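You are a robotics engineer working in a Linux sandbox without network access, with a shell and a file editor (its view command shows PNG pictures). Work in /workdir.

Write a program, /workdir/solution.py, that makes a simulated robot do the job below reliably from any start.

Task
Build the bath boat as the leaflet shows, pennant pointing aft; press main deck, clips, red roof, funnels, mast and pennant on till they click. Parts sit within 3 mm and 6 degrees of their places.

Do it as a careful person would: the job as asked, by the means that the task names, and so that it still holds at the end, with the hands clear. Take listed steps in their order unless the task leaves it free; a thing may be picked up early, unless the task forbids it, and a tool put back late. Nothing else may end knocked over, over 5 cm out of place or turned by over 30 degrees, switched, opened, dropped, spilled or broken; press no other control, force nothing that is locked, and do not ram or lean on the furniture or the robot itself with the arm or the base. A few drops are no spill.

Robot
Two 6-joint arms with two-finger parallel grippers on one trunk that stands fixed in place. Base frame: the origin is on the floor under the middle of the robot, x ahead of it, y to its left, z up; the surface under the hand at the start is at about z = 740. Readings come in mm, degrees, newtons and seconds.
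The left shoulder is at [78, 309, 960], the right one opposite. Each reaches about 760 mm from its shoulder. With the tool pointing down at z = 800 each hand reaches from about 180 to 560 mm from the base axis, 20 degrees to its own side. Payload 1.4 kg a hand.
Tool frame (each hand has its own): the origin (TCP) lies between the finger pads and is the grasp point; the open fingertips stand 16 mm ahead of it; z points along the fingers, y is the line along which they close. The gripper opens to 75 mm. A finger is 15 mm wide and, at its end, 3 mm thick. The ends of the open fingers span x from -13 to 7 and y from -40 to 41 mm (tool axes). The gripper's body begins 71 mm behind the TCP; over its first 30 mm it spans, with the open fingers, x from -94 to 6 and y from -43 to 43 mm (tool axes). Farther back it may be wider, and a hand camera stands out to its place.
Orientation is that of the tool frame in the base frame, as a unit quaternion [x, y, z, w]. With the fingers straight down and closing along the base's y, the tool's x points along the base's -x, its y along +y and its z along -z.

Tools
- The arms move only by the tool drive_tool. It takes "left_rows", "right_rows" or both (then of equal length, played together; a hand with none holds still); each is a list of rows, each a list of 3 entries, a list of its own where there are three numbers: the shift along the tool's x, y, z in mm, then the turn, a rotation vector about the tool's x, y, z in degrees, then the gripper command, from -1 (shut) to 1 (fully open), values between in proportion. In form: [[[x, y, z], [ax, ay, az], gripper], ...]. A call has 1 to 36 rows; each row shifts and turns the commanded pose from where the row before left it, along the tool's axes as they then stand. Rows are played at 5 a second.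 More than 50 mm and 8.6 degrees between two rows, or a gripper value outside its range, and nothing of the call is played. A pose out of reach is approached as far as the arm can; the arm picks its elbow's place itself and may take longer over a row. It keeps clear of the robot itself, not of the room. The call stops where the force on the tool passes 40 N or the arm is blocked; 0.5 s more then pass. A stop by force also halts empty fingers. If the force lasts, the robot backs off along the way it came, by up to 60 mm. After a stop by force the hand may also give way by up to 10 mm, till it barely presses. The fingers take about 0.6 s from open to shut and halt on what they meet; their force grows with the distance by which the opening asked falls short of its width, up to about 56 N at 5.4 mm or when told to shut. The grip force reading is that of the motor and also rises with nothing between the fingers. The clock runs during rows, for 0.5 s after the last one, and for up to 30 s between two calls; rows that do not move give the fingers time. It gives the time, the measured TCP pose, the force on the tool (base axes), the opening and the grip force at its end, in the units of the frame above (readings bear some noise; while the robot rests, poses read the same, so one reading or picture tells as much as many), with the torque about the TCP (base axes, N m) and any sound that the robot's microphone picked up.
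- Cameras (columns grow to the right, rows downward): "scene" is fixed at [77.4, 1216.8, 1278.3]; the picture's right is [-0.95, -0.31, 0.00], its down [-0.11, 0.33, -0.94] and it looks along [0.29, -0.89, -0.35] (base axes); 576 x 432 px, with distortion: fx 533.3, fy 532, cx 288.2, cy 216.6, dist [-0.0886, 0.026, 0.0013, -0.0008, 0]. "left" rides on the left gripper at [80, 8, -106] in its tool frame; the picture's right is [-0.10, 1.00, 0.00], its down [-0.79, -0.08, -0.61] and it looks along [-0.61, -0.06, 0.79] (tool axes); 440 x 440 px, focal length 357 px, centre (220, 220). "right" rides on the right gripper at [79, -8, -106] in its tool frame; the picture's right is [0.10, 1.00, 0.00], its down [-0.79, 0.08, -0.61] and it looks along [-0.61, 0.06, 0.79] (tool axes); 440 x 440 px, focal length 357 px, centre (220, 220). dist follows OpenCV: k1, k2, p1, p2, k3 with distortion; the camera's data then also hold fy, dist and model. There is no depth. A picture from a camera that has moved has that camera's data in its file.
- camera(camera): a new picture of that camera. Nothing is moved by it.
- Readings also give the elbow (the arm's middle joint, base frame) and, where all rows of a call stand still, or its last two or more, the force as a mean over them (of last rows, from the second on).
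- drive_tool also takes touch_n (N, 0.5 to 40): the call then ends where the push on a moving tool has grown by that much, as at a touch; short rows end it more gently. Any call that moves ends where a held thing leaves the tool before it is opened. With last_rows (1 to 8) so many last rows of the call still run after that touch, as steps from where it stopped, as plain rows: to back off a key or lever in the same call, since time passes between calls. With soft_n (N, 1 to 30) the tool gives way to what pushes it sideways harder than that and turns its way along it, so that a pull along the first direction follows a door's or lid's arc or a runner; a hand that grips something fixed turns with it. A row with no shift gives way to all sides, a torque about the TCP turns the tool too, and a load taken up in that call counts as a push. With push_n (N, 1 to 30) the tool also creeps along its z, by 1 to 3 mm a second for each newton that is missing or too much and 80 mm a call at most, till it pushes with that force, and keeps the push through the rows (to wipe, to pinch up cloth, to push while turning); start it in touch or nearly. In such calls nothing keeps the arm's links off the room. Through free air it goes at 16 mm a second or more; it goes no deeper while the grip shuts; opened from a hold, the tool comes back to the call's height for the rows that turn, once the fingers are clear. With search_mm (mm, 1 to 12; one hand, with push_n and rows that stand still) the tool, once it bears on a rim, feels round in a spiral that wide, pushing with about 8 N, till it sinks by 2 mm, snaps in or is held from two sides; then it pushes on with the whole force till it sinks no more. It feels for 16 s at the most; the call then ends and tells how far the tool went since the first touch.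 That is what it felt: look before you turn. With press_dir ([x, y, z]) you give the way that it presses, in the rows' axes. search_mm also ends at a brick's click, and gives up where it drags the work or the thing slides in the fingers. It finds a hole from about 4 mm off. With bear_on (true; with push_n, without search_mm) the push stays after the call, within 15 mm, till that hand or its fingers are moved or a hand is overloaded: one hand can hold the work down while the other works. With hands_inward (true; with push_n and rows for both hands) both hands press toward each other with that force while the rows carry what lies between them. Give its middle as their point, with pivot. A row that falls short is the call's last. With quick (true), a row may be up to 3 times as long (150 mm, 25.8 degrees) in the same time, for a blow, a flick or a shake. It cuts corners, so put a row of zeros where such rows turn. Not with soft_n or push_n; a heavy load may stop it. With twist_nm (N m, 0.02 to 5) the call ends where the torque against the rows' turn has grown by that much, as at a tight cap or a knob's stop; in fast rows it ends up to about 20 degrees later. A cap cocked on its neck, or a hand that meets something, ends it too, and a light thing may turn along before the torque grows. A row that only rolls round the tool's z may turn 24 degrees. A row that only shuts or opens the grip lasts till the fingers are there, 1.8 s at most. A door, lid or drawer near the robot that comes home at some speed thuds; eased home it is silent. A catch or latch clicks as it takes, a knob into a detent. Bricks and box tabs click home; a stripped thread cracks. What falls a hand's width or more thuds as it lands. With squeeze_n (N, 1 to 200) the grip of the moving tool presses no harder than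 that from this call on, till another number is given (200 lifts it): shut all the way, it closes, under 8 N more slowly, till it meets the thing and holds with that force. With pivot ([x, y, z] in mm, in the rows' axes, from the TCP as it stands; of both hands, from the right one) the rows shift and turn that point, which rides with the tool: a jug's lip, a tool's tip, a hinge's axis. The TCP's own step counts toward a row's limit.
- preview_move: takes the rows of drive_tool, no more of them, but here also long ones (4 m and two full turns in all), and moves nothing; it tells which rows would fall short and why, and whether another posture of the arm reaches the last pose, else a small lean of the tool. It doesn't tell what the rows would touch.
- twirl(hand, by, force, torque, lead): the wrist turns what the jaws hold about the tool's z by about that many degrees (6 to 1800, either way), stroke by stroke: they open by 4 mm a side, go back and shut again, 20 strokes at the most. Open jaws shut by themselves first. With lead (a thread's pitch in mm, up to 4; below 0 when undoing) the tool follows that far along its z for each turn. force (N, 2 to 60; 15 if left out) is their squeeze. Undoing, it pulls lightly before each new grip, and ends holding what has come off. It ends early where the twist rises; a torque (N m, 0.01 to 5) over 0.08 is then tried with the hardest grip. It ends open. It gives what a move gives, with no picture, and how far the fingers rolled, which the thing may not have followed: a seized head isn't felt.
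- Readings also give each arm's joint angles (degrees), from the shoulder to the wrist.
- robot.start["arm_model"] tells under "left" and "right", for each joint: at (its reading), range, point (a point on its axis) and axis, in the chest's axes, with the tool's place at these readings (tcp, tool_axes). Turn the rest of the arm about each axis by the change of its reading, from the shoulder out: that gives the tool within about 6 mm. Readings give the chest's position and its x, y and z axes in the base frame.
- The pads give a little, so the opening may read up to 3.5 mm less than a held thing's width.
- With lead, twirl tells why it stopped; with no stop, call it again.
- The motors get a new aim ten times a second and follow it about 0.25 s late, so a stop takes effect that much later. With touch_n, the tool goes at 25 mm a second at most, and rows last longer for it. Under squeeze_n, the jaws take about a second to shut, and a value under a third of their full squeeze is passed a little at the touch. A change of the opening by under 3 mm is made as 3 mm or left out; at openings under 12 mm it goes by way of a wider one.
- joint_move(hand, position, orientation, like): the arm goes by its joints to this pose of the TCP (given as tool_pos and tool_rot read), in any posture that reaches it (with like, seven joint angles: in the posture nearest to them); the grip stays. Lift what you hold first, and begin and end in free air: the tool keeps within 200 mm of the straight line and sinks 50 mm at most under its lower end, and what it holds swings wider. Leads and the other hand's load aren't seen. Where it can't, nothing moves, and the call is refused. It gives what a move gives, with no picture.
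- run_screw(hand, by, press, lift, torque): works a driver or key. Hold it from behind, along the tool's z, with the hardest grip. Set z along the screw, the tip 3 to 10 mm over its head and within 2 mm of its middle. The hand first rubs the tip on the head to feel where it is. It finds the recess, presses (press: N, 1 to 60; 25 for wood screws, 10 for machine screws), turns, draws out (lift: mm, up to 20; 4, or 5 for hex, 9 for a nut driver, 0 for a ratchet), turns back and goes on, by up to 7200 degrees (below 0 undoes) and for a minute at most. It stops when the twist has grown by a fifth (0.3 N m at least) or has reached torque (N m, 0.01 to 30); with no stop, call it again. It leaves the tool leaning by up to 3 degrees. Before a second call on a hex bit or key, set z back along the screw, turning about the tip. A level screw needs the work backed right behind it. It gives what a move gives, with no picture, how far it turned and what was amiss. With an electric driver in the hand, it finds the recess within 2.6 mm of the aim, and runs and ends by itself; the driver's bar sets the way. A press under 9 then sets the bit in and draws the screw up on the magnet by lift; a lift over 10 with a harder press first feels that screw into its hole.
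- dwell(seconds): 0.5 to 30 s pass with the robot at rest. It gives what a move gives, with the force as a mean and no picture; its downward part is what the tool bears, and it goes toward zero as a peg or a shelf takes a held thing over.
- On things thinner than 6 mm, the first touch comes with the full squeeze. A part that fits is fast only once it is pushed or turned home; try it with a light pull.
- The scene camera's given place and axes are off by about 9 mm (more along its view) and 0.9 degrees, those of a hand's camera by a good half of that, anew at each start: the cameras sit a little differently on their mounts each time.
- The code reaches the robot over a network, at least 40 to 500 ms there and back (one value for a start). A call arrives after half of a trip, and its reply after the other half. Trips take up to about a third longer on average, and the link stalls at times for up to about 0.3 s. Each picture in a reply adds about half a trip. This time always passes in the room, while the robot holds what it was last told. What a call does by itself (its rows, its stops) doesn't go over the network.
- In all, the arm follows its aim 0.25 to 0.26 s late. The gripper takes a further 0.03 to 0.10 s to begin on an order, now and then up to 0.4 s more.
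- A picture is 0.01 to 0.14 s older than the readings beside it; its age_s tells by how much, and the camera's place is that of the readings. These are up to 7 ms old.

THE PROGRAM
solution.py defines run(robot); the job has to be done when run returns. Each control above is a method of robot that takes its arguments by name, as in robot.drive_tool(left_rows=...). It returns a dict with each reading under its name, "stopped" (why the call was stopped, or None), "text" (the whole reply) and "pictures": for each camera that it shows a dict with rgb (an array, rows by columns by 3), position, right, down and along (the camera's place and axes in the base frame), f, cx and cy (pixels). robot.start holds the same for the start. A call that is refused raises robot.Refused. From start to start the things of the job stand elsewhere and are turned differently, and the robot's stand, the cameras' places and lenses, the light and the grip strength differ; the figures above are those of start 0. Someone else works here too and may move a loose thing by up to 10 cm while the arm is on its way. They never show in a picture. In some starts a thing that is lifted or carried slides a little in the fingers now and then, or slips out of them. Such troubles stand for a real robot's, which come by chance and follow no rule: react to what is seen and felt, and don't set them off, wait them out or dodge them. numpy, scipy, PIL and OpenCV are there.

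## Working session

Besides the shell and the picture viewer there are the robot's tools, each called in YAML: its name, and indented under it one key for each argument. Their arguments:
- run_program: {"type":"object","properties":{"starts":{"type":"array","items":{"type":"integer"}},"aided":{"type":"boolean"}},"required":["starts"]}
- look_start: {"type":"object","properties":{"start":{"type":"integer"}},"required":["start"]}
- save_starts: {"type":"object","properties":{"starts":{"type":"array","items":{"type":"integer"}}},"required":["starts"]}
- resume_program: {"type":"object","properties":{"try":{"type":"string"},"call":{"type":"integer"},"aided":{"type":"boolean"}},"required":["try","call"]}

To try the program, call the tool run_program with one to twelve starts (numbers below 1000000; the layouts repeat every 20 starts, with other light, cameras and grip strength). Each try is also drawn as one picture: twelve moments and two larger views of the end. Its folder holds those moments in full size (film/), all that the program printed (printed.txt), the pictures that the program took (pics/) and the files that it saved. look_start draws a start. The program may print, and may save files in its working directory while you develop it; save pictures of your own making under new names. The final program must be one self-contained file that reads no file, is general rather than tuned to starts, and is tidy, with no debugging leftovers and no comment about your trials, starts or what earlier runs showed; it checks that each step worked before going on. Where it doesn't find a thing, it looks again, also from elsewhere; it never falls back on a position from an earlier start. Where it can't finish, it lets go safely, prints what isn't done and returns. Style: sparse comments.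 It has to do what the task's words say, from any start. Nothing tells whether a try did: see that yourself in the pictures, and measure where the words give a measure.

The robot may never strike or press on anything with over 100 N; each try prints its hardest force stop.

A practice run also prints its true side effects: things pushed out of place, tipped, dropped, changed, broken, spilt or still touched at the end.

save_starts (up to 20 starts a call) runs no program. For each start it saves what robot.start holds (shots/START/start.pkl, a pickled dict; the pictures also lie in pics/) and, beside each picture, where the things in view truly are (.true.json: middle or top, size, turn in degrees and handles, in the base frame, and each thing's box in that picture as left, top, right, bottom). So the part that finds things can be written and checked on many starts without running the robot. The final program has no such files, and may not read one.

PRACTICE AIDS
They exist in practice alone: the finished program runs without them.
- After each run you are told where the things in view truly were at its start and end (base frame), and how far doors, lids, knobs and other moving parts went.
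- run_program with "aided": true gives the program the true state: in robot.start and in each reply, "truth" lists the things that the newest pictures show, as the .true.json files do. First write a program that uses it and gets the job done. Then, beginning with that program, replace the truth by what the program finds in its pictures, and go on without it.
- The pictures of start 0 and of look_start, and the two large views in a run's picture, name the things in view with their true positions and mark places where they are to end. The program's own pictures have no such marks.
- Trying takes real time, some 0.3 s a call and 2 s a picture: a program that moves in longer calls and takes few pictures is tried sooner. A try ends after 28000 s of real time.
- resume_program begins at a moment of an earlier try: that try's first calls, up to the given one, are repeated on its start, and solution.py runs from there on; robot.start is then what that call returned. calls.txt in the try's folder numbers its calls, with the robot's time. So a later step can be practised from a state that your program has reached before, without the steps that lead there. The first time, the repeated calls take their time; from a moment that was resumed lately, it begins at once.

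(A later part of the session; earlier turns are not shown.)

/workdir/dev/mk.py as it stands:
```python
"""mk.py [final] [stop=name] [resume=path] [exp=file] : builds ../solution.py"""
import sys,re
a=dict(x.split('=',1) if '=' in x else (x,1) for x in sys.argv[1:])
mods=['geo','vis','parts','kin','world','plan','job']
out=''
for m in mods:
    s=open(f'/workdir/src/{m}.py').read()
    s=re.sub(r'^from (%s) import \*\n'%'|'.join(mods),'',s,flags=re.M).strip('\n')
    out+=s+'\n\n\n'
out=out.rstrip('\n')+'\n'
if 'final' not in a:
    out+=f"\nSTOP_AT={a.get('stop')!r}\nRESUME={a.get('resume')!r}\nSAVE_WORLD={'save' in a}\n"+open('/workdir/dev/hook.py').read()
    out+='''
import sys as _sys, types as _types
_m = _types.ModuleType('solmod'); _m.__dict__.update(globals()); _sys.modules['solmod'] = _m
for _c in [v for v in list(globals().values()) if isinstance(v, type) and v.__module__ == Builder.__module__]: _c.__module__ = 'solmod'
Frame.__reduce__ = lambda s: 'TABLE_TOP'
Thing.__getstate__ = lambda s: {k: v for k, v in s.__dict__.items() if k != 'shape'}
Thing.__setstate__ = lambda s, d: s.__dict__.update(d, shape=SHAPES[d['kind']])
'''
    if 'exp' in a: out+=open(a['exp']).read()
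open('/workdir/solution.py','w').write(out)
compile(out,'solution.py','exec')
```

```bash
cd /workdir; ls; ls runs | tail -20; wc -l src/*
```

```text
dev
pics
runs
shots
solution.py
src
start0
061_start1040
061_start1049
061_start9
061_start96
062_start101
062_start102
062_start103
062_start104
062_start105
062_start106
062_start107
062_start108
063_start10
063_start11
063_start12
063_start13
063_start14
063_start15
063_start16
063_start17
   104 src/geo.py
   620 src/job.py
    58 src/kin.py
   183 src/parts.py
   233 src/plan.py
   292 src/vis.py
   614 src/world.py
  2104 total
# Notes (dev only)
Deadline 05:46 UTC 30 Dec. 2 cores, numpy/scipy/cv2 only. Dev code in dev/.
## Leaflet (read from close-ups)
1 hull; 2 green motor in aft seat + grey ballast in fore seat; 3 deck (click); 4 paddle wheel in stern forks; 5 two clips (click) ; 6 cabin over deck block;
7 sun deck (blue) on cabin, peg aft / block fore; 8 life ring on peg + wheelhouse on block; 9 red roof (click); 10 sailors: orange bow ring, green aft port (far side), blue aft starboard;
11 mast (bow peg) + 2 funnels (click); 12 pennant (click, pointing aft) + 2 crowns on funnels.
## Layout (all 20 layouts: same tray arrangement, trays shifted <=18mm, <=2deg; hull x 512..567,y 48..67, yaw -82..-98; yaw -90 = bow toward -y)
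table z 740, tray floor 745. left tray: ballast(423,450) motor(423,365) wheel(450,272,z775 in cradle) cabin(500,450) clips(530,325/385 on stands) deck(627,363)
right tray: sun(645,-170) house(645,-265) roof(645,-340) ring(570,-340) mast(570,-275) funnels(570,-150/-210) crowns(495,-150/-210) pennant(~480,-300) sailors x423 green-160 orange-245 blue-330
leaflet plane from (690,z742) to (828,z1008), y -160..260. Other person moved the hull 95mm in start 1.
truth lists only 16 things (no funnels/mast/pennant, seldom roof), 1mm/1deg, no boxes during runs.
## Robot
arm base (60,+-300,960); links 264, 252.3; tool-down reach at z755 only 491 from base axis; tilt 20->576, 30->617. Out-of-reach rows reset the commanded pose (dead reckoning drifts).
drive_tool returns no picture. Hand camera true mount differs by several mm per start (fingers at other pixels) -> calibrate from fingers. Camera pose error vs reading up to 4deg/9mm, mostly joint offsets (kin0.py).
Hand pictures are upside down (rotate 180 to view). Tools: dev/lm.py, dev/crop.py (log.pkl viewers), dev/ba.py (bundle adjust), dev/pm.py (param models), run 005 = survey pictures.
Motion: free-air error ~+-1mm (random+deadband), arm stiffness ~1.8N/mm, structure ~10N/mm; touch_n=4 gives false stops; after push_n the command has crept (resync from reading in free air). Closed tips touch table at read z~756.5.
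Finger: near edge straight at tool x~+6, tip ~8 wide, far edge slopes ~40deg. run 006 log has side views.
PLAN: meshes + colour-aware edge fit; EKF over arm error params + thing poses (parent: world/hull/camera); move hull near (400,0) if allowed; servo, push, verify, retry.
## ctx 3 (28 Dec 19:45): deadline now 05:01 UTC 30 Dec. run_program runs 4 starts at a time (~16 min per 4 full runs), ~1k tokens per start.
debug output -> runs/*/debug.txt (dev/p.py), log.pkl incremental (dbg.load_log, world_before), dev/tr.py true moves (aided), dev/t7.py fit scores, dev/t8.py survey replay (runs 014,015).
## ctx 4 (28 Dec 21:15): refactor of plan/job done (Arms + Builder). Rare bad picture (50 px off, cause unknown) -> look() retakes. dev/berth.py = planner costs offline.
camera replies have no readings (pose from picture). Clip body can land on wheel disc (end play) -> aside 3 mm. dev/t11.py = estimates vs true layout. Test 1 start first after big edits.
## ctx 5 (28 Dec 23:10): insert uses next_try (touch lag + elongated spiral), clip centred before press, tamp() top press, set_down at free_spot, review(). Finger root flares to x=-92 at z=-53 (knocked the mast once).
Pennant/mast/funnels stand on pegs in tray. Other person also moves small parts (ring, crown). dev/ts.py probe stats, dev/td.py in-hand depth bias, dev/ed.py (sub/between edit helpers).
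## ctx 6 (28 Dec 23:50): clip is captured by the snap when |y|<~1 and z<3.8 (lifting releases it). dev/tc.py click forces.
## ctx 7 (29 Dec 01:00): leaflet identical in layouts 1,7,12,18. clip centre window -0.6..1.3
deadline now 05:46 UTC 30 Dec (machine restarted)
```

```bash
cd /workdir; export OMP_NUM_THREADS=1 OPENBLAS_NUM_THREADS=1; diff -r dev/src_ctx13a src | head -400
```

```text
diff -r dev/src_ctx13a/job.py src/job.py
330a331,332
>         if step.kind == 'clip' and not self.steadying and hand.pose[1, 3] < 200:
>             self.park(hand)
345a348,365
>     def ways_aside(self, thing, yaw):
>         grips = GRIPS[thing.kind] + SHIFTING_GRIPS.get(thing.kind, [])
>         return [grasps_to(thing.shape.laid(rot('z', yaw), spot), self.hands, thing, grips, (0, 60, -60))
>                 for spot in free_spots(self.world, thing) if norm(spot - thing.centre) > 50]
> 
>     def clear_round(self, thing):
>         """Take the loose part that most hems a thing in out of the way."""
>         def room(other):
>             return norm((other.centre - thing.centre)[:2]) - (other.centre[2] - TRAY) - other.shape.radius
> 
>         loose = [t for t in self.world.known() if t.trust and t.parent is TABLE_TOP and tilt_of(t.pose) < 45]
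>         other = min((t for t in loose if t not in (thing, self.world.hull)), key=room, default=None)
>         if other and room(other) < thing.shape.radius + 15:
>             grasp = self.choose(other, *self.ways_aside(other, yaw_of(other.pose)))
>             grasp.stopover = True
>             self.take(other, grasp)
>             self.set_down(other)
> 
348c368,369
<         goal, spots, grips = self.place_for(step), free_spots(self.world, thing), GRIPS[thing.kind]
---
>         goal = self.place_for(step)
>         hands = [self.nearest(goal[:3, 3])] if step.kind == 'clip' else self.hands
351c372
<             plans = [grasps_to_turn(spots, self.hands, thing)]
---
>             plans = [grasps_to_turn(free_spots(self.world, thing), self.hands, thing)]
354,358c375,382
<             plans = [grasps_to(goal, self.hands, thing, grips, spins, step.clicks)]
<             plans += [grasps_to(thing.shape.laid(rot('z', yaw_of(goal)), spot), self.hands, thing,
<                                 grips + SHIFTING_GRIPS.get(thing.kind, []), (0, 60, -60))
<                       for spot in spots if self.troubles and norm(spot - thing.centre) > 50]
<         grasp = self.choose(thing, *plans, pressing=step.clicks)
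---
>             plans = [grasps_to(goal, hands, thing, GRIPS[thing.kind], spins, step.clicks)]
>             plans += self.ways_aside(thing, yaw_of(goal)) if self.troubles else []
>         try:
>             grasp = self.choose(thing, *plans, pressing=step.clicks)
>         except Mishap:
>             if self.troubles > 2:
>                 self.clear_round(thing)
>             raise
362a387,388
>         for load in set(map(self.load, self.hands)) - {thing, None}:
>             self.set_down(load)
528c554
<         thing = max(spare, key=lambda thing: (isinstance(thing.parent, (Hand, Thing)), thing.trust))
---
>         thing = max(spare, key=lambda thing: (isinstance(thing.parent, (Hand, Thing)), thing.handled, thing.trust))
544c570
<         for self.troubles in range(7):
---
>         for self.troubles in range(12):
diff -r dev/src_ctx13a/parts.py src/parts.py
118d117
<     ('mast', 'mast', 'deck', (98, 0, 4.3), 10, True),
120a120
>     ('mast', 'mast', 'deck', (98, 0, 4.3), 10, True),
149,150c149,151
< # Held so, a part hides the boat from the camera and can only be laid down elsewhere.
< SHIFTING_GRIPS = {'deck': [((-12, 0, 8), 40.8, ACROSS)]}
---
> # Held so, a part cannot be fitted, only laid down elsewhere.
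> SHIFTING_GRIPS = {'deck': [((-12, 0, 8), 40.8, ACROSS)], 'clip': [((x, 0, 10), 11.9, ACROSS) for x in (0, 6, -6)]}
> LEAST_PITCH = {'deck': 25}  # with the hand more upright, the part would hide its seat from the camera
diff -r dev/src_ctx13a/plan.py src/plan.py
185a186
>                     cost += max(LEAST_PITCH.get(thing.kind, pitch) - pitch, 0) / 2
diff -r dev/src_ctx13a/world.py src/world.py
305c305,306
<         stray = np.clip(np.sqrt(self.picture.tensor[y, x, ::2].sum(1)) / 0.06 - 1, 0, 1) * ~known
---
>         shading = 0.06 if thing.kind in SYMMETRY else 0.09
>         stray = np.clip(np.sqrt(self.picture.tensor[y, x, ::2].sum(1)) / shading - 1, 0, 1) * ~known
579c580
<         sides = [rot('z', a)[:, 0] for a in range(0, period, 90)] + [UP] * (kind in SYMMETRY)
---
>         sides = [rot('z', a)[:, 0] - k * UP for a in range(0, period, 90) for k in (0, 1)] + [UP] * (kind in SYMMETRY)
```

```bash
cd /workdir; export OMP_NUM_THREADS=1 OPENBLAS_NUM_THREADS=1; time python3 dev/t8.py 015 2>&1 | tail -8
```

```text
miss 0 false 0 ok 252 cpu/run 13, misses of trusted 0.00 err p50/90/max [4.2 6.3 9.5] trust 0.828
real	1m20.745s
user	2m32.449s
sys	0m2.727s
```

```bash
cd /workdir; cat src/job.py
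```

```text
from plan import *

OPEN, SHUT = 1.0, -1.0
BERTH = at(355, 45, TABLE, -90)
SPRING = 0.11  # mm per newton by which an arm yields unseen by its readings
SURVEY = {'right': [(450, -330), (600, -330), (600, -190), (450, -190)],
          'left': [(450, 430), (600, 420), (600, 290), (450, 290), (520, 80)]}
FARTHER = [(380, -80), (560, -60), (680, -250), (520, -450), (330, -420), (300, -230),
           (620, 120), (680, 350), (540, 540), (340, 500), (310, 300), (380, 120),
           (240, 50), (240, 200), (240, -100), (260, 420), (260, -420)]


class Mishap(Exception):
    pass


def grip_for(opening):
    return float(np.clip(opening / 37.5 - 1, SHUT, OPEN))


def camera_pose(picture):
    axes = np.c_[picture['right'], picture['down'], picture['along']]
    return pose(Rotation.from_matrix(axes).as_matrix(), picture['position'])


def gap_between(A, B):
    """Distance of two poses, with a degree counted as two millimetres."""
    return norm(untwist(inv(A) @ B) * [1, 1, 1, 2, 2, 2])


class Arms:
    """Moving the hands and looking with them."""

    def __init__(self, robot):
        self.robot, self.world = robot, World()
        self.hands = list(self.world.hands.values())
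        self.grips = {hand: OPEN for hand in self.hands}
        self.aims, self.clicked, self.steadying, self.grasp, self.troubles = {}, False, None, None, 0
        self.note(robot.start)
        for hand in self.hands:
            hand.mount = hand.given_mount = inv(hand.read) @ camera_pose(robot.start['pictures'][hand.side])

    def note(self, reply):
        self.reply = reply
        for hand in self.hands:
            R = Rotation.from_quat(reply[hand.side + '_tool_rot']).as_matrix()
            self.world.note(hand, pose(R, reply[hand.side + '_tool_pos']))
            hand.opening = reply[hand.side + '_opening']

    def load(self, hand):
        return next((thing for thing in self.world.things if thing.parent is hand), None)

    def other(self, hand):
        return self.hands[hand is self.hands[0]]

    def call(self, control, **arguments):
        try:
            reply = getattr(self.robot, control)(**arguments)
        except self.robot.Refused as refusal:
            raise Mishap(f'refused: {refusal}')
        heard = reply.get('heard', '')
        if 'snap' in heard or 'pop' in heard:
            self.clicked = heard.rfind('snap') > heard.rfind('pop')
        return reply

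    def play(self, hand, aims, grip=None, step=40, rest=0, touching=False):
        """Move through aims in straight lines, then stand still for some rows.

        In free air a move starts from the reading; after a touch it starts from where the arm was aimed."""
        grip = self.grips[hand] = self.grips[hand] if grip is None else grip
        rows, here = [], self.aims.pop(hand, hand.read)
        for aim in aims:
            move = untwist(inv(here) @ aim)
            n = int(max(norm(move[:3]) / step, norm(move[3:]) / 8)) + 1
            shift = move[:3] / n
            for _ in range(n):
                rows.append([shift.tolist(), (move[3:] / n).tolist(), grip])
                shift = shift @ twist(move / n)[:3, :3]
            here = aim
        calm = 4 * (not touching and gap_between(hand.read, here) > 5 and sways(hand.side, here))
        rows += [[[0, 0, 0], [0, 0, 0], grip]] * max(rest, calm, not rows)
        for k in range(0, len(rows), 36):
            self.note(self.call('drive_tool', **{hand.side + '_rows': rows[k:k + 36]}))
            if self.load(hand) and hand.opening < 0.45 * self.grasp.reading - 0.5:
                self.lose(self.load(hand), 'slipped out of the fingers')
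            if self.reply['stopped']:
                return False
        if touching:
            self.aims[hand] = here
        return True

    def drive(self, hand, path=(), *arguments, **options):
        return self.play(hand, [hand.reading_for(T) for T in path], *arguments, **options)

    def lose(self, thing, why):
        self.world.put(thing, TABLE_TOP, at(*thing.pose[:2, 3], TRAY, yaw_of(thing.pose)), LOOSE)
        thing.trust, thing.placed, thing.fallen, thing.laid_up = 0.0, False, True, np.zeros(3)
        raise Mishap(f'the {thing.kind} {why}')

    def push(self, hand):
        return self.reply.get(hand.side + '_mean force', self.reply[hand.side + '_contact_force'])[2]

    def settle(self, hand, target, point=FINGERTIP, tolerance=0.6):
        """Put right the last millimetres of a move; a hand that meets something stays a little higher, or backs off."""
        lifts = [1.5, 1.5]
        for _ in range(6):
            if self.push(hand) > 6 and lifts:
                target = raised(target, lifts.pop())
                self.drive(hand, [target])
                continue
            miss = apply(target, point) - apply(hand.pose, point)
            if self.push(hand) > 8:
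                break
            if norm(untwist(inv(hand.pose) @ target)[3:]) > 1.0:
                self.drive(hand, [target])
            elif norm(miss * [1, 1, 0.4]) > tolerance:
                self.drive(hand, [pose(p=0.7 * miss) @ hand.pose])
            else:
                break
        if self.push(hand) > 8 or gap_between(hand.pose, target) > 8:
            self.drive(hand, [raised(hand.pose, 30)], step=10)
            raise Mishap(f'the {hand.side} hand is held up')

    def unsteady(self):
        hand, self.steadying = self.steadying, None
        if hand:
            self.drive(hand, [raised(hand.pose, 45)], step=12)

    def travel(self, hand, goal):
        if hand is self.steadying:
            self.unsteady()
        load = self.load(hand)
        for _ in range(3):
            path = route(self.world, hand, goal, load)
            if not load and self.grips[hand] < OPEN and path[0][2, 3] > hand.pose[2, 3] + 20:
                self.drive(hand, path[:2])
                path = route(self.world, hand, goal)
            self.drive(hand, path, None if load else OPEN, 35 if load else 45)
            if gap_between(hand.pose, goal) < 15:
                return
            self.drive(hand, rest=4)
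        raise Mishap(f'the {hand.side} arm does not get to its goal')

    def hover(self, hand, T):
        """Go to where the hand is above a pose, and above all that stands round it."""
        self.travel(hand, above(hand, raised(T, 35), ceiling(self.world, [T]), self.load(hand)))

    def park(self, hand):
        spot = np.array([300, 1.25 * BASES[hand.side][1], 930])
        if norm(hand.pose[:3, 3] - spot) > 25:
            self.travel(hand, pose(facing(0, 5), spot))

    def picture(self, hand):
        picture = self.call('camera', camera=hand.side)['pictures'][hand.side]
        self.world.note(hand, camera_pose(picture) @ inv(hand.given_mount))
        return picture['rgb']

    def look(self, hand, suspects=()):
        """Update the world from a picture; one that lacks expected things is taken again."""
        for _ in range(2):
            view = View(self.world, hand, self.picture(hand))
            view.follow_all(suspects)
            if not any(thing.trust and thing.parent is TABLE_TOP for thing in view.missed):
                break
        view.rate()
        view.search(suspects)
        return view

    def calibrate(self, hand):
        """Find the camera's place on the hand, if need be against several backgrounds."""
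        fits = []
        for x, y in (300, 1), (320, 0.6), (260, 1.4):
            self.drive(hand, sweep(hand.side, hand.pose, pose(facing(0, -10), (x, y * BASES[hand.side][1], 900))))
            shots = []
            for grip in (SHUT, 0.0, OPEN):
                self.drive(hand, grip=grip, rest=1)
                shots.append((Picture(self.picture(hand)), hand.opening))
            fits.append(find_mount(hand.given_mount, shots))
            hand.mount, score = max(fits, key=lambda fit: fit[1])
            if score > FIRST_FIT:
                break

    def peer(self, hand, spot, distance=270, turn=0, suspects=()):
        """A view of a spot, if the hand is free and can get one."""
        T = None if self.load(hand) else viewpoint(self.world, hand, np.r_[spot, TRAY][:3], distance, turn)
        if T is None:
            return ()
        self.park(self.other(hand))
        with suppress(Mishap):
            self.travel(hand, T)
        return self.look(hand, suspects)

    def nearest(self, spot):
        return min(self.hands, key=lambda hand: (bool(self.load(hand)), norm(BASES[hand.side][:2] - spot[:2])))

    def find(self, thing):
        """Look for a lost thing round the place where it was last, then over the whole table, each time from a new side."""
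        x, y = thing.centre[:2]
        survey, turn = SURVEY['left'] + SURVEY['right'], (0, 20, -20)[self.troubles % 3]
        near = [(x + dx, y + dy) for dx, dy in ((0, 0), (0, 80), (0, -80), (80, 0), (-80, 0))] if thing.sighted else survey
        rest = sorted(survey + FARTHER, key=lambda spot: np.hypot(spot[0] - x, spot[1] - y))
        for k, spot in enumerate(near + near[:1] + rest):
            if thing.trust and (not thing.fallen or self.examine(thing)):
                return
            thing.fallen |= k == len(near) and thing is not self.world.hull
            self.peer(self.nearest(spot), spot, 270, turn, [thing])
            if thing.trust and not thing.fallen:
                self.peer(self.nearest(thing.centre), thing.centre, 230, turn - np.copysign(25, turn))
        thing.fallen = thing.handled
        raise Mishap(f'the {thing.kind} is not to be seen')

    def examine(self, thing):
        """Settle how a fallen part lies, and whether it is there at all, by pictures from three sides."""
        hand, last, spot, views = self.nearest(thing.centre), thing.pose, thing.centre, []
        for looker, turn in (self.other(hand), 0), *product([hand], (50, -50, 0, 25, -25)):
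            self.world.put(thing, TABLE_TOP, last, PERCHED)
            thing.trust = 1.0
            view = len(views) < 3 and self.peer(looker, spot, 210, turn)
            if view:
                view.hand = copy(looker)
                views.append(view)
        evidence, T = verdict(views, thing, spot)
        if evidence < 0.25:
            thing.parent, thing.trust = None, 0.0
            return False
        self.world.put(thing, TABLE_TOP, T, (3, 3, 2, 3, 3, 3))
        thing.fallen, thing.trust = False, 1.0
        return True

    def watch(self, hand, thing, tolerance=18):
        """Look, and make sure that a thing is still where it was."""
        before = thing.pose
        view = self.look(hand, [thing])
        if thing not in view and thing.parent is TABLE_TOP:
            thing.trust = 0.0
        if thing not in view or gap_between(before, thing.pose) > tolerance:
            raise Mishap(f'the {thing.kind} is not where it was')
        return view


class Builder(Arms):
    """The steps of the job."""

    def __init__(self, robot):
        super().__init__(robot)
        self.named, self.tried, self.flaws = {'hull': self.world.hull}, [], []

    def place_for(self, step):
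        return self.named[step.base].pose @ at(*step.place)

    def grip(self, thing, grasp):
        hand = grasp.hand

        def tool(lift):
            T = thing.pose @ grasp.hold
            return pose(p=lift * unit(UP - T[:3, 1] * T[2, 1])) @ T

        self.park(self.other(hand))
        self.hover(hand, tool(0))
        if not grasp.stopover:
            self.watch(hand, thing)
        if grasp.stopover or hand.pose[2, 3] > tool(65)[2, 3]:
            self.drive(hand, [tool(45)], grip_for(grasp.opening), step=25)
            self.watch(hand, thing, 10)
        self.drive(hand, [tool(25)], grip_for(grasp.opening), step=20, rest=1)
        self.drive(hand, [tool(0)], step=12)
        self.look(hand, [thing])
        if thing.trust and gap_between(hand.pose, tool(0)) < 12:
            self.settle(hand, tool(0), tolerance=1.0)
            self.drive(hand, grip=SHUT, rest=4)
        if not -4.5 < hand.opening - grasp.width < 2:
            self.let_go(hand, grasp)
            raise Mishap(f'the fingers missed the {thing.kind}')
        grasp.reading = hand.opening

    def let_go(self, hand, grasp):
        self.drive(hand, grip=grip_for(grasp.opening), rest=3, touching=True)
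        self.drive(hand, [raised(hand.pose, 45)], step=15)

    def choose(self, thing, *plans, pressing=False):
        """The best grasp of the first plan that has one."""
        for grasps in plans:
            grasp = cheapest(self.world, thing, grasps, self.tried, pressing)
            if grasp:
                self.tried.append(grasp)
                return grasp
        self.peer(self.nearest(thing.centre), thing.centre, 210, 20 * (-1) ** self.troubles, [thing])
        raise Mishap(f'there is no way to grip the {thing.kind}')

    def berth(self):
        """Draw the hull to where both hands can work on it, unless it is there."""
        world, hull = self.world, self.world.hull
        self.find(hull)
        off = untwist(inv(BERTH) @ hull.pose)
        if norm(off[:2] / [45, 28]) < 1 and abs(off[5]) < 10:
            return
        self.unsteady()
        grasp = self.choose(hull, grasps_to(BERTH, [h for h in self.hands if not self.load(h)], hull, GRIPS['hull']))
        hand = grasp.hand
        self.grip(hull, grasp)
        held = inv(hull.pose) @ hand.pose
        self.drive(hand, [raised(T @ held, 1) for T in (hull.pose, BERTH)], step=15, rest=1)
        T = hand.pose @ inv(held)
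        world.put(hull, TABLE_TOP, at(*T[:2, 3], TABLE, yaw_of(T)), (5, 5, 0.3, 0.2, 0.2, 3))
        self.let_go(hand, grasp)
        self.hover(hand, hull.pose @ held)
        self.watch(hand, hull)
        if gap_between(BERTH, hull.pose) > 25:
            raise Mishap('the hull is not at its berth')

    def bear_on(self, hand, thing, point, R, depth):
        """Bring the shut fingertips down on a point of the boat: the pose at which they touch."""
        def tool(lift):
            return raised(pose(R, apply(thing.pose, point) - R @ FINGER_END), lift)

        self.hover(hand, tool(0))
        self.watch(hand, self.world.hull)
        self.drive(hand, [tool(10)], SHUT, step=15, rest=2)
        self.watch(hand, self.world.hull)
        self.settle(hand, tool(5), tolerance=0.9)
        self.drive(hand, [tool(-depth)], step=4, rest=2, touching=True)
        return tool(0)

    def steady(self, hand):
        """Hold the bow down, so that pressing on the stern's forks does not tip the boat."""
        if hand is not self.steadying:
            self.bear_on(hand, self.named['deck'], (65, 0, 4.3), facing(0, 5), 8)
            self.steadying = hand

    def make_room(self, hand, step):
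        if step.kind == 'clip' and not self.steadying and hand.pose[1, 3] < 200:
            self.park(hand)
        (self.steady if step.kind == 'clip' else self.park)(self.other(hand))

    def take(self, thing, grasp):
        world, hand = self.world, grasp.hand
        self.grip(thing, grasp)
        if thing.kind == 'wheel' and not thing.handled:
            world.stands = apply(at(*thing.pose[:3, 3], yaw_of(thing.pose)), CRADLE.skin)
        local, point = inv(hand.pose) @ thing.pose, apply(grasp.hold, FINGERTIP)
        R = Rotation.align_vectors([[0, 1, 0]], [local[:3, :3] @ grasp.hold[:3, 1]])[0].as_matrix() @ local[:3, :3]
        world.put(thing, hand, hand.pose @ pose(R, apply(local, point) * [1, 0, 1] - R @ point),
                  (0.5, 0.3, 0.5, 0.8, 1.0, 0.8), hand.pose @ at(*FINGERTIP))
        self.grasp, thing.placed, thing.handled = grasp, False, True
        self.drive(hand, [raised(hand.pose, 30)], step=12)
        self.look(hand)

    def ways_aside(self, thing, yaw):
        grips = GRIPS[thing.kind] + SHIFTING_GRIPS.get(thing.kind, [])
        return [grasps_to(thing.shape.laid(rot('z', yaw), spot), self.hands, thing, grips, (0, 60, -60))
                for spot in free_spots(self.world, thing) if norm(spot - thing.centre) > 50]

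    def clear_round(self, thing):
        """Take the loose part that most hems a thing in out of the way."""
        def room(other):
            return norm((other.centre - thing.centre)[:2]) - (other.centre[2] - TRAY) - other.shape.radius

        loose = [t for t in self.world.known() if t.trust and t.parent is TABLE_TOP and tilt_of(t.pose) < 45]
        other = min((t for t in loose if t not in (thing, self.world.hull)), key=room, default=None)
        if other and room(other) < thing.shape.radius + 15:
            grasp = self.choose(other, *self.ways_aside(other, yaw_of(other.pose)))
            grasp.stopover = True
            self.take(other, grasp)
            self.set_down(other)

    def way_to_fetch(self, thing, step):
        """A grasp that serves to fit a part; where it lies badly for that, one that serves to lay it down better."""
        goal = self.place_for(step)
        hands = [self.nearest(goal[:3, 3])] if step.kind == 'clip' else self.hands
        spins = (0,) if step.kind in SYMMETRY or 'sailor' in step.kind else (0, 30, -30, 60, -60)
        if tilt_of(thing.pose) > 45 and thing.kind in TURNING_GRIPS:
            plans = [grasps_to_turn(free_spots(self.world, thing), self.hands, thing)]
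        else:
            self.world.align(thing, goal)
            plans = [grasps_to(goal, hands, thing, GRIPS[thing.kind], spins, step.clicks)]
            plans += self.ways_aside(thing, yaw_of(goal)) if self.troubles else []
        try:
            grasp = self.choose(thing, *plans, pressing=step.clicks)
        except Mishap:
            if self.troubles > 2:
                self.clear_round(thing)
            raise
        grasp.stopover = norm((grasp.goal - goal)[:3, 3]) > 1
        return grasp

    def fetch(self, thing, step):
        for load in set(map(self.load, self.hands)) - {thing, None}:
            self.set_down(load)
        thing.fallen |= thing.parent is TABLE_TOP and self.troubles % 2 and (thing.handled or self.troubles > 2)
        for _ in range(6):
            if not isinstance(thing.parent, Hand):
                self.find(thing)
                self.take(thing, self.way_to_fetch(thing, step))
            if not self.grasp.stopover:
                return
            self.set_down(thing)
        raise Mishap(f'the {thing.kind} keeps lying badly')

    def set_down(self, thing):
        hand, shape = thing.parent, thing.shape
        places = [shape.laid(rot('z', yaw), spot) for spot in free_spots(self.world, thing) for yaw in (-90, 90, -45, -135)]
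        place = self.grasp.goal if self.grasp.stopover else max(
            places, key=lambda T: min(margin(hand, T @ inv(thing.local)), 20))
        self.park(self.other(hand))
        self.hover(hand, place @ inv(thing.local))
        self.look(hand)
        self.drive(hand, [raised(place, 18) @ inv(thing.local)], step=15)
        self.look(hand)
        for lift in range(12, -12, -3):
            if self.push(hand) < 7:
                self.drive(hand, [raised(place, lift) @ inv(thing.local)], step=3, rest=2, touching=True)
        self.world.put(thing, TABLE_TOP, place, FALLEN)
        thing.fallen, thing.trust, thing.laid_up = True, 1.0, place[:3, 2]
        self.let_go(hand, self.grasp)

    def insert(self, thing, step):
        """Feel for the seat with light touches, press the part home if it clicks, and let go of it."""
        world, hand, spin = self.world, thing.parent, at(yaw=self.grasp.spin)

        def tool(lift):
            return raised(self.place_for(step) @ spin, lift) @ inv(thing.local)

        def height():
            return thing.pose[2, 3] - self.place_for(step)[2, 3]

        def check():
            if thing not in self.watch(hand, world.hull) or margin(hand, tool(0)) < 2:
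                self.set_down(thing)
                raise Mishap(f'the {step.name} is not held as it should be')

        def lean_on(seated):
            self.drive(hand, [raised(seated, -3)], step=4, rest=2, touching=True)
            if not step.clicks and height() > 1.5 and self.push(hand) < 10:
                self.drive(hand, [raised(seated, -6)], step=4, rest=2, touching=True)
            self.look(hand)
            return seated

        def centre():
            """Slide a clip along its slot to the middle, where it can click."""
            for tries_left in (2, 1, 0):
                self.settle(hand, tool(2.6), thing.local[:3, 3], 0.7)
                seated = lean_on(raised(hand.pose, -height()))
                if self.clicked or not tries_left or -0.6 < (inv(self.place_for(step)) @ thing.pose)[1, 3] < 1.3:
                    return seated
                self.drive(hand, [raised(seated, 4)], step=3, rest=1)

        self.make_room(hand, step)
        self.hover(hand, tool(step.depth))
        check()
        if height() > step.depth + 40:
            self.drive(hand, [tool(step.depth + 20)], step=20)
            check()
        # The wheel has end play, so a clip goes down outboard of it.
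        aside = pose(p=world.hull.pose[:3, 1] * 2.5 * np.sign(step.place[1]) * (step.kind == 'clip'))
        probe, lags = max(step.depth - 6, -3), []
        self.drive(hand, [aside @ tool(step.depth + 4.5)], step=10)
        self.clicked = False
        for _ in range(14):
            check()
            shift = aside @ pose(p=next_try(thing.pose[:3, 3] - (hand.pose @ hand.mount)[:3, 3], lags))
            self.settle(hand, shift @ tool(step.depth + 2.2), thing.local[:3, 3], 0.5)
            seated, idle = raised(hand.pose, -height()), self.push(hand)
            self.drive(hand, [raised(seated, probe)], step=3, rest=2, touching=True)
            lags.append(step.depth - height() - SPRING * (self.push(hand) - idle))
            if self.clicked or lags[-1] > min(step.depth - 3.6, 3):
                seated = centre() if step.kind == 'clip' and not self.clicked else lean_on(seated)
                if self.clicked or height() < min(step.depth - 2, 4.5 if step.clicks else 2.5):
                    break
            self.drive(hand, [shift @ tool(step.depth + 7)], step=5)
        else:
            self.set_down(thing)
            raise Mishap(f'the {step.name} does not go in')
        if step.clicks:
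            self.press(hand, seated, self.place_for(step)[:3, 3], 6.5 if step.kind in SHOULDERED else 3.2)
        eased = raised(hand.read, SPRING * self.push(hand) - (0.7 if step.clicks else 1.4))
        self.play(hand, [eased], step=5, rest=1, touching=True)
        world.put(thing, self.named[step.base], self.place_for(step), (0.7, 0.7, 1, 0.7, 0.7, 1))
        thing.placed = True
        world.doubt(world.hull, (1.5, 1.5, 0, 0, 0, 1))
        self.let_go(hand, self.grasp)
        self.hover(hand, seated)

    def press(self, hand, seated, point, slide):
        """Push harder and harder till it clicks or slides, aiming so that the soft wrist keeps its place."""
        def tip():
            return apply(hand.read, FINGERTIP) + SPRING * self.push(hand) * UP

        read, first, sideways = hand.reading_for(seated), tip(), np.zeros(3)
        point = apply(read @ inv(seated), point)
        for force in range(10, 54, 4):
            if self.clicked or self.push(hand) > 33 or tip()[2] < first[2] - slide:
                break
            sideways = np.clip(sideways + [0.22, 0.22, 0] * (first - tip()), -2, 2)
            aims = [straining(hand.side, read, point, force, share, sideways) for share in (0.7, 0.35, 0)]
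            aim = next((T for T in aims if posture(hand.side, T)[2] > 1), aims[-1])
            if not self.play(hand, [aim], step=4, rest=2, touching=True):
                break

    def tamp(self, thing, step):
        """Press on the top of a part that slid in the fingers before it clicked."""
        top = thing.shape.V[:, 2].max()
        spots = [(np.array([x, y / 2, top]), 0, AROUND) for (x, y, _), _, _ in GRIPS[thing.kind][:3]]
        hands = [self.grasp.hand] if step.kind == 'clip' else self.hands
        way = cheapest(self.world, thing, grasps_to(thing.pose, hands, thing, spots, pressing=True), pressing=True)
        if way is None:
            raise Mishap(f'there is no way to press on the {step.name}')
        hand = way.hand
        self.make_room(hand, step)
        T = self.bear_on(hand, thing, apply(way.hold, FINGER_END), (thing.pose @ way.hold)[:3, :3], 3)
        self.press(hand, T, apply(T, FINGER_END), 4)
        self.drive(hand, [raised(T, 3), raised(T, 40)], step=8)
        self.world.doubt(thing, (0.5, 0.5, 1, 0.7, 0.7, 1))
        self.world.doubt(self.world.hull, (1.5, 1.5, 0, 0, 0, 1))
        self.hover(hand, T)
        return hand

    def sits(self, thing, step, slack=1.0):
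        T = inv(self.place_for(step)) @ thing.pose
        turn = wrap(yaw_of(T), SYMMETRY.get(step.kind, 1))
        tilt = np.degrees(abs(T[2, 1])) if step.kind == 'wheel' else tilt_of(T)
        return max(norm(apply(T, thing.shape.centre) - thing.shape.centre) / 2.8, np.hypot(turn, tilt) / 5) < slack

    def inspect(self, thing, step, hand, slack=1.0):
        """Whether a part sits at its place; where the first picture leaves doubt, it is seen from other sides."""
        sightings = thing in self.look(hand, [thing])
        for looker, turn in (hand, 0), (self.other(hand), 0), (hand, 35), (self.other(hand), -35):
            if sightings > 2 or sightings and self.sits(thing, step, slack):
                break
            sightings += thing in self.peer(looker, thing.centre, 200, turn, [thing])
        if not sightings:
            self.lose(thing, 'is not on the boat')
        return self.sits(thing, step, slack)

    def points_aft(self, thing, step):
        """Check the pennant's direction; while it is off, twist it on the mast."""
        hand = self.grasp.hand
        for tries_left in (3, 2, 1, 0):
            with suppress(Mishap):
                self.world.doubt(thing, (0, 0, 0, 0, 0, 5))
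                if thing in self.look(hand, [thing]) or thing in self.peer(hand, thing.centre, 200, 0, [thing]):
                    if abs(yaw_of(inv(self.place_for(step)) @ thing.pose)) < 4:
                        return True
                    if tries_left:
                        self.grip(thing, self.grasp)
                        self.drive(hand, [self.place_for(step) @ inv(thing.pose) @ hand.pose], rest=2)
                        self.world.put(thing, thing.parent, self.place_for(step), (0.7, 0.7, 1, 0.7, 0.7, 1))
                        self.let_go(hand, self.grasp)
                        self.hover(hand, thing.pose @ self.grasp.hold)
        return False

    def fit_part(self, step):
        self.berth()
        spare = [thing for thing in self.world.things if thing.kind == step.kind and thing not in self.named.values()]
        thing = max(spare, key=lambda thing: (isinstance(thing.parent, (Hand, Thing)), thing.handled, thing.trust))
        self.fetch(thing, step)
        hand = thing.parent
        self.insert(thing, step)
        if step.clicks and not self.clicked and self.inspect(thing, step, hand, 2):
            hand = self.tamp(thing, step)
        if step.clicks and self.clicked:
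            self.look(hand)
        elif not self.inspect(thing, step, hand, 1 if self.troubles < 2 else 1.4) or step.clicks:
            raise Mishap(f'the {step.name} is not home')
        self.named[step.name] = thing
        if step.kind == 'pennant' and not self.points_aft(thing, step):
            self.flaws.append('the pennant does not point aft')

    def persist(self, action, *arguments):
        self.tried = []
        for self.troubles in range(12):
            try:
                action(*arguments)
                return True
            except (Mishap, ValueError) as mishap:
                print('Trouble:', mishap)
                with suppress(Mishap):
                    self.unsteady()
        return False

    def survey(self):
        for side, spots in SURVEY.items():
            for spot in spots:
                self.peer(self.world.hands[side], spot)

    def clear_hands(self):
        for hand in self.hands:
            if self.load(hand):
                self.set_down(self.load(hand))
            self.park(hand)

    def review(self):
        """Look the boat over; a loose part that has left its place counts as not fitted."""
        loose = [step for step in STEPS if step.kind in LOOSE_ON_TOP and step.name in self.named]
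        views = [self.peer(hand, self.world.hull.centre + 30 * UP, 240) for hand in self.hands]
        for step in loose:
            thing = self.named.pop(step.name)
            seen = any(thing in view for view in views)
            if seen and self.sits(thing, step) or self.inspect(thing, step, self.nearest(thing.centre)):
                self.named[step.name] = thing

    def assemble(self):
        for _ in range(3):
            if not all(step.name in self.named or self.persist(self.fit_part, step) for step in STEPS):
                break
            self.persist(self.review)
            if len(self.named) > len(STEPS):
                break
        self.persist(self.clear_hands)
        undone = self.flaws + [f'the {step.name} is not fitted' for step in STEPS if step.name not in self.named]
        print('Not done: ' + ', '.join(undone) if undone else 'The boat is built.')

    def build(self):
        for hand in self.hands:
            self.persist(self.calibrate, hand)
        self.persist(self.survey)
        self.assemble()


def run(robot):
    Builder(robot).build()
```

```bash
cd /workdir; export OMP_NUM_THREADS=1 OPENBLAS_NUM_THREADS=1; cp -r src dev/src_ctx14a; python3 dev/mk.py; wc -l solution.py; python3 -c "import ast;ast.parse(open('solution.py').read())"; tail -60 solution.py
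```

```text
2223 solution.py
    v = _look(self, hand, suspects)
    LOG[-1].update(things={t.key: (t.kind, t.pose) for t in w.known()}, C=hand.pose @ hand.mount, mount=hand.mount, opening=hand.opening, seen={t.key: f.score for t, f in v.seen.items()}, missed=[t.key for t in v.missed],
                   step=getattr(self, 'dbg_step', None) and tuple(self.dbg_step), read=hand.read, held=[t.key for t in w.things if t.parent is hand], warmth=np.median(hand.warmth), suspects=[t.key for t in suspects])
    slip = untwist(inv(at(*FINGERTIP)) @ load.local @ inv(l0) @ at(*FINGERTIP)) if load and load.parent is hand else None
    moved = ['%s%s' % (t.key, (t.pose - old[t])[:3, 3]) for t in v.seen if t in old and t.parent is TABLE_TOP and norm((t.pose - old[t])[:3, 3]) > 8]
    found = [t.key for t in lost if t.trust]; st = getattr(self, 'dbg_step', None)
    own = ['own%s' % untwist(inv(at(*st[3])) @ t.local) for t in suspects if t.placed and st]
    say('%4d LOOK#%d%s %s %s MISS%s %s %s %s %s %s %.1fs' % (CALLS[0], len(LOG) - 1, '+' * (len(LOG) - n0 - 1), hand.side[0], ' '.join('%s:%d' % (t.key.split()[0][:5], f.score * 100) for t, f in v.seen.items()), [t.key for t in v.missed],
        'slip%s' % slip if slip is not None and norm(slip) > 0.8 else '', _rel(self, hand), 'FOUND%s' % found if found else '', 'MOVED%s' % moved if moved else '', ' '.join(own), _time.process_time() - t0))
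    if slip is not None and norm(slip) > 3: NOTES.append('%d slip %s %s' % (CALLS[0], load.kind, slip))
    if moved and CALLS[0] > 45: NOTES.append('%d moved %s' % (CALLS[0], moved))
    return v
Arms.play, Arms.look, Arms.picture = play, look, picture
_fit = Builder.fit_part
def fit_part(self, step, *a, **kw):
    if step[0] == STOP_AT: raise KeyboardInterrupt
    self.dbg_step = step
    pickle.dump({k: v for k, v in self.__dict__.items() if k != 'robot' and k != 'reply'} | {'reply': {k: v for k, v in self.reply.items() if k != 'pictures'}}, open('ck_%d.pkl' % CALLS[0], 'wb'))
    say('=====', step[0], 'call', CALLS[0], 't', self.reply['time_s'])
    r = _fit(self, step, *a, **kw)
    if step[0] in self.named:
        e = untwist(inv(at(*step[3])) @ self.named[step[0]].local)
        say('   PLACED', step[0], e, 'click', self.clicked, 'hull', self.world.hull.pose[:3, 3], round(yaw_of(self.world.hull.pose), 1))
        if norm(e[:3]) > 2.4: NOTES.append('%d off %s %s' % (CALLS[0], step[0], e))
    return r
Builder.fit_part = fit_part
_plan = cheapest
Thing.sighted = True; Builder.flaws = []; Thing.fallen = False; Thing.laid_up = np.zeros(3); Builder.tried = []; Builder.troubles = 0; Grasp.stopover = False
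def cheapest(world, thing, *a, **kw):
    t0 = _time.process_time(); g = _plan(world, thing, *a, **kw)
    if g: say('   grasp', thing.key, g.hand.side, 'yaw', round(yaw_of((thing.pose @ g.hold)[:3, :3] @ DOWN)), 'pitch', round(np.degrees(np.arcsin(-(thing.pose @ g.hold)[2, 0]))), '->', round(np.degrees(np.arcsin(-(g.goal @ g.hold)[2, 0]))), 'spin', g.spin, 'at', apply(g.hold, FINGERTIP), 'cost %.1f' % g.cost, 'thing', thing.pose[:3, 3], round(yaw_of(thing.pose), 1), 'down', -thing.pose[2, :3], *(('goal', g.goal[:3, 3], -g.goal[2, :3]) if tilt_of(thing.pose) > 45 else ()), '%.1fs' % (_time.process_time() - t0))
    else: say('   grasp NONE', thing.key, thing.pose[:3, 3], -thing.pose[2, :3])
    return g
_verdict = verdict
def verdict(views, thing, spot):
    t0 = _time.process_time(); e, T = _verdict(views, thing, spot)
    say('   VERDICT', thing.key, len(views), 'views %.2f' % e, *((apply(T, thing.shape.centre), 'down', -T[2, :3], 'z', T[:3, 2]) if e else ()), '%.0fs' % (_time.process_time() - t0))
    return e, T
def run(robot):
    b = Builder.__new__(Builder) if RESUME else Builder(_Robot(robot)); b.robot = _Robot(robot); t0 = _time.time()
    try:
        if RESUME:
            b.__dict__.update(pickle.load(open(RESUME, 'rb'))); CALLS[0] = int(RESUME.split('_')[-1][:-4])
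            b.note(robot.start if 'left_tool_rot' in robot.start else b.reply)
            experiment(b) if 'experiment' in globals() else b.assemble()
        else:
            b.build()
    except KeyboardInterrupt:
        pass
    except Exception:
        print(traceback.format_exc()[-700:])
    flush(); pickle.dump(PUSH, open('push.pkl', 'wb')); pickle.dump(TRUTH, open('truth.pkl', 'wb'))
    _print('\n'.join(n[:140] if 'File' not in n else n for n in (NOTES if len(NOTES) < 15 else NOTES[:7] + ['...'] + NOTES[-7:]))); _print('named', len(b.named), 'calls', CALLS[0], 'looks', len(LOG), 'real %.0f' % (_time.time() - t0), 'cpu %.0f' % _time.process_time())

import sys as _sys, types as _types
_m = _types.ModuleType('solmod'); _m.__dict__.update(globals()); _sys.modules['solmod'] = _m
for _c in [v for v in list(globals().values()) if isinstance(v, type) and v.__module__ == Builder.__module__]: _c.__module__ = 'solmod'
Frame.__reduce__ = lambda s: 'TABLE_TOP'
Thing.__getstate__ = lambda s: {k: v for k, v in s.__dict__.items() if k != 'shape'}
Thing.__setstate__ = lambda s, d: s.__dict__.update(d, shape=SHAPES[d['kind']])
```

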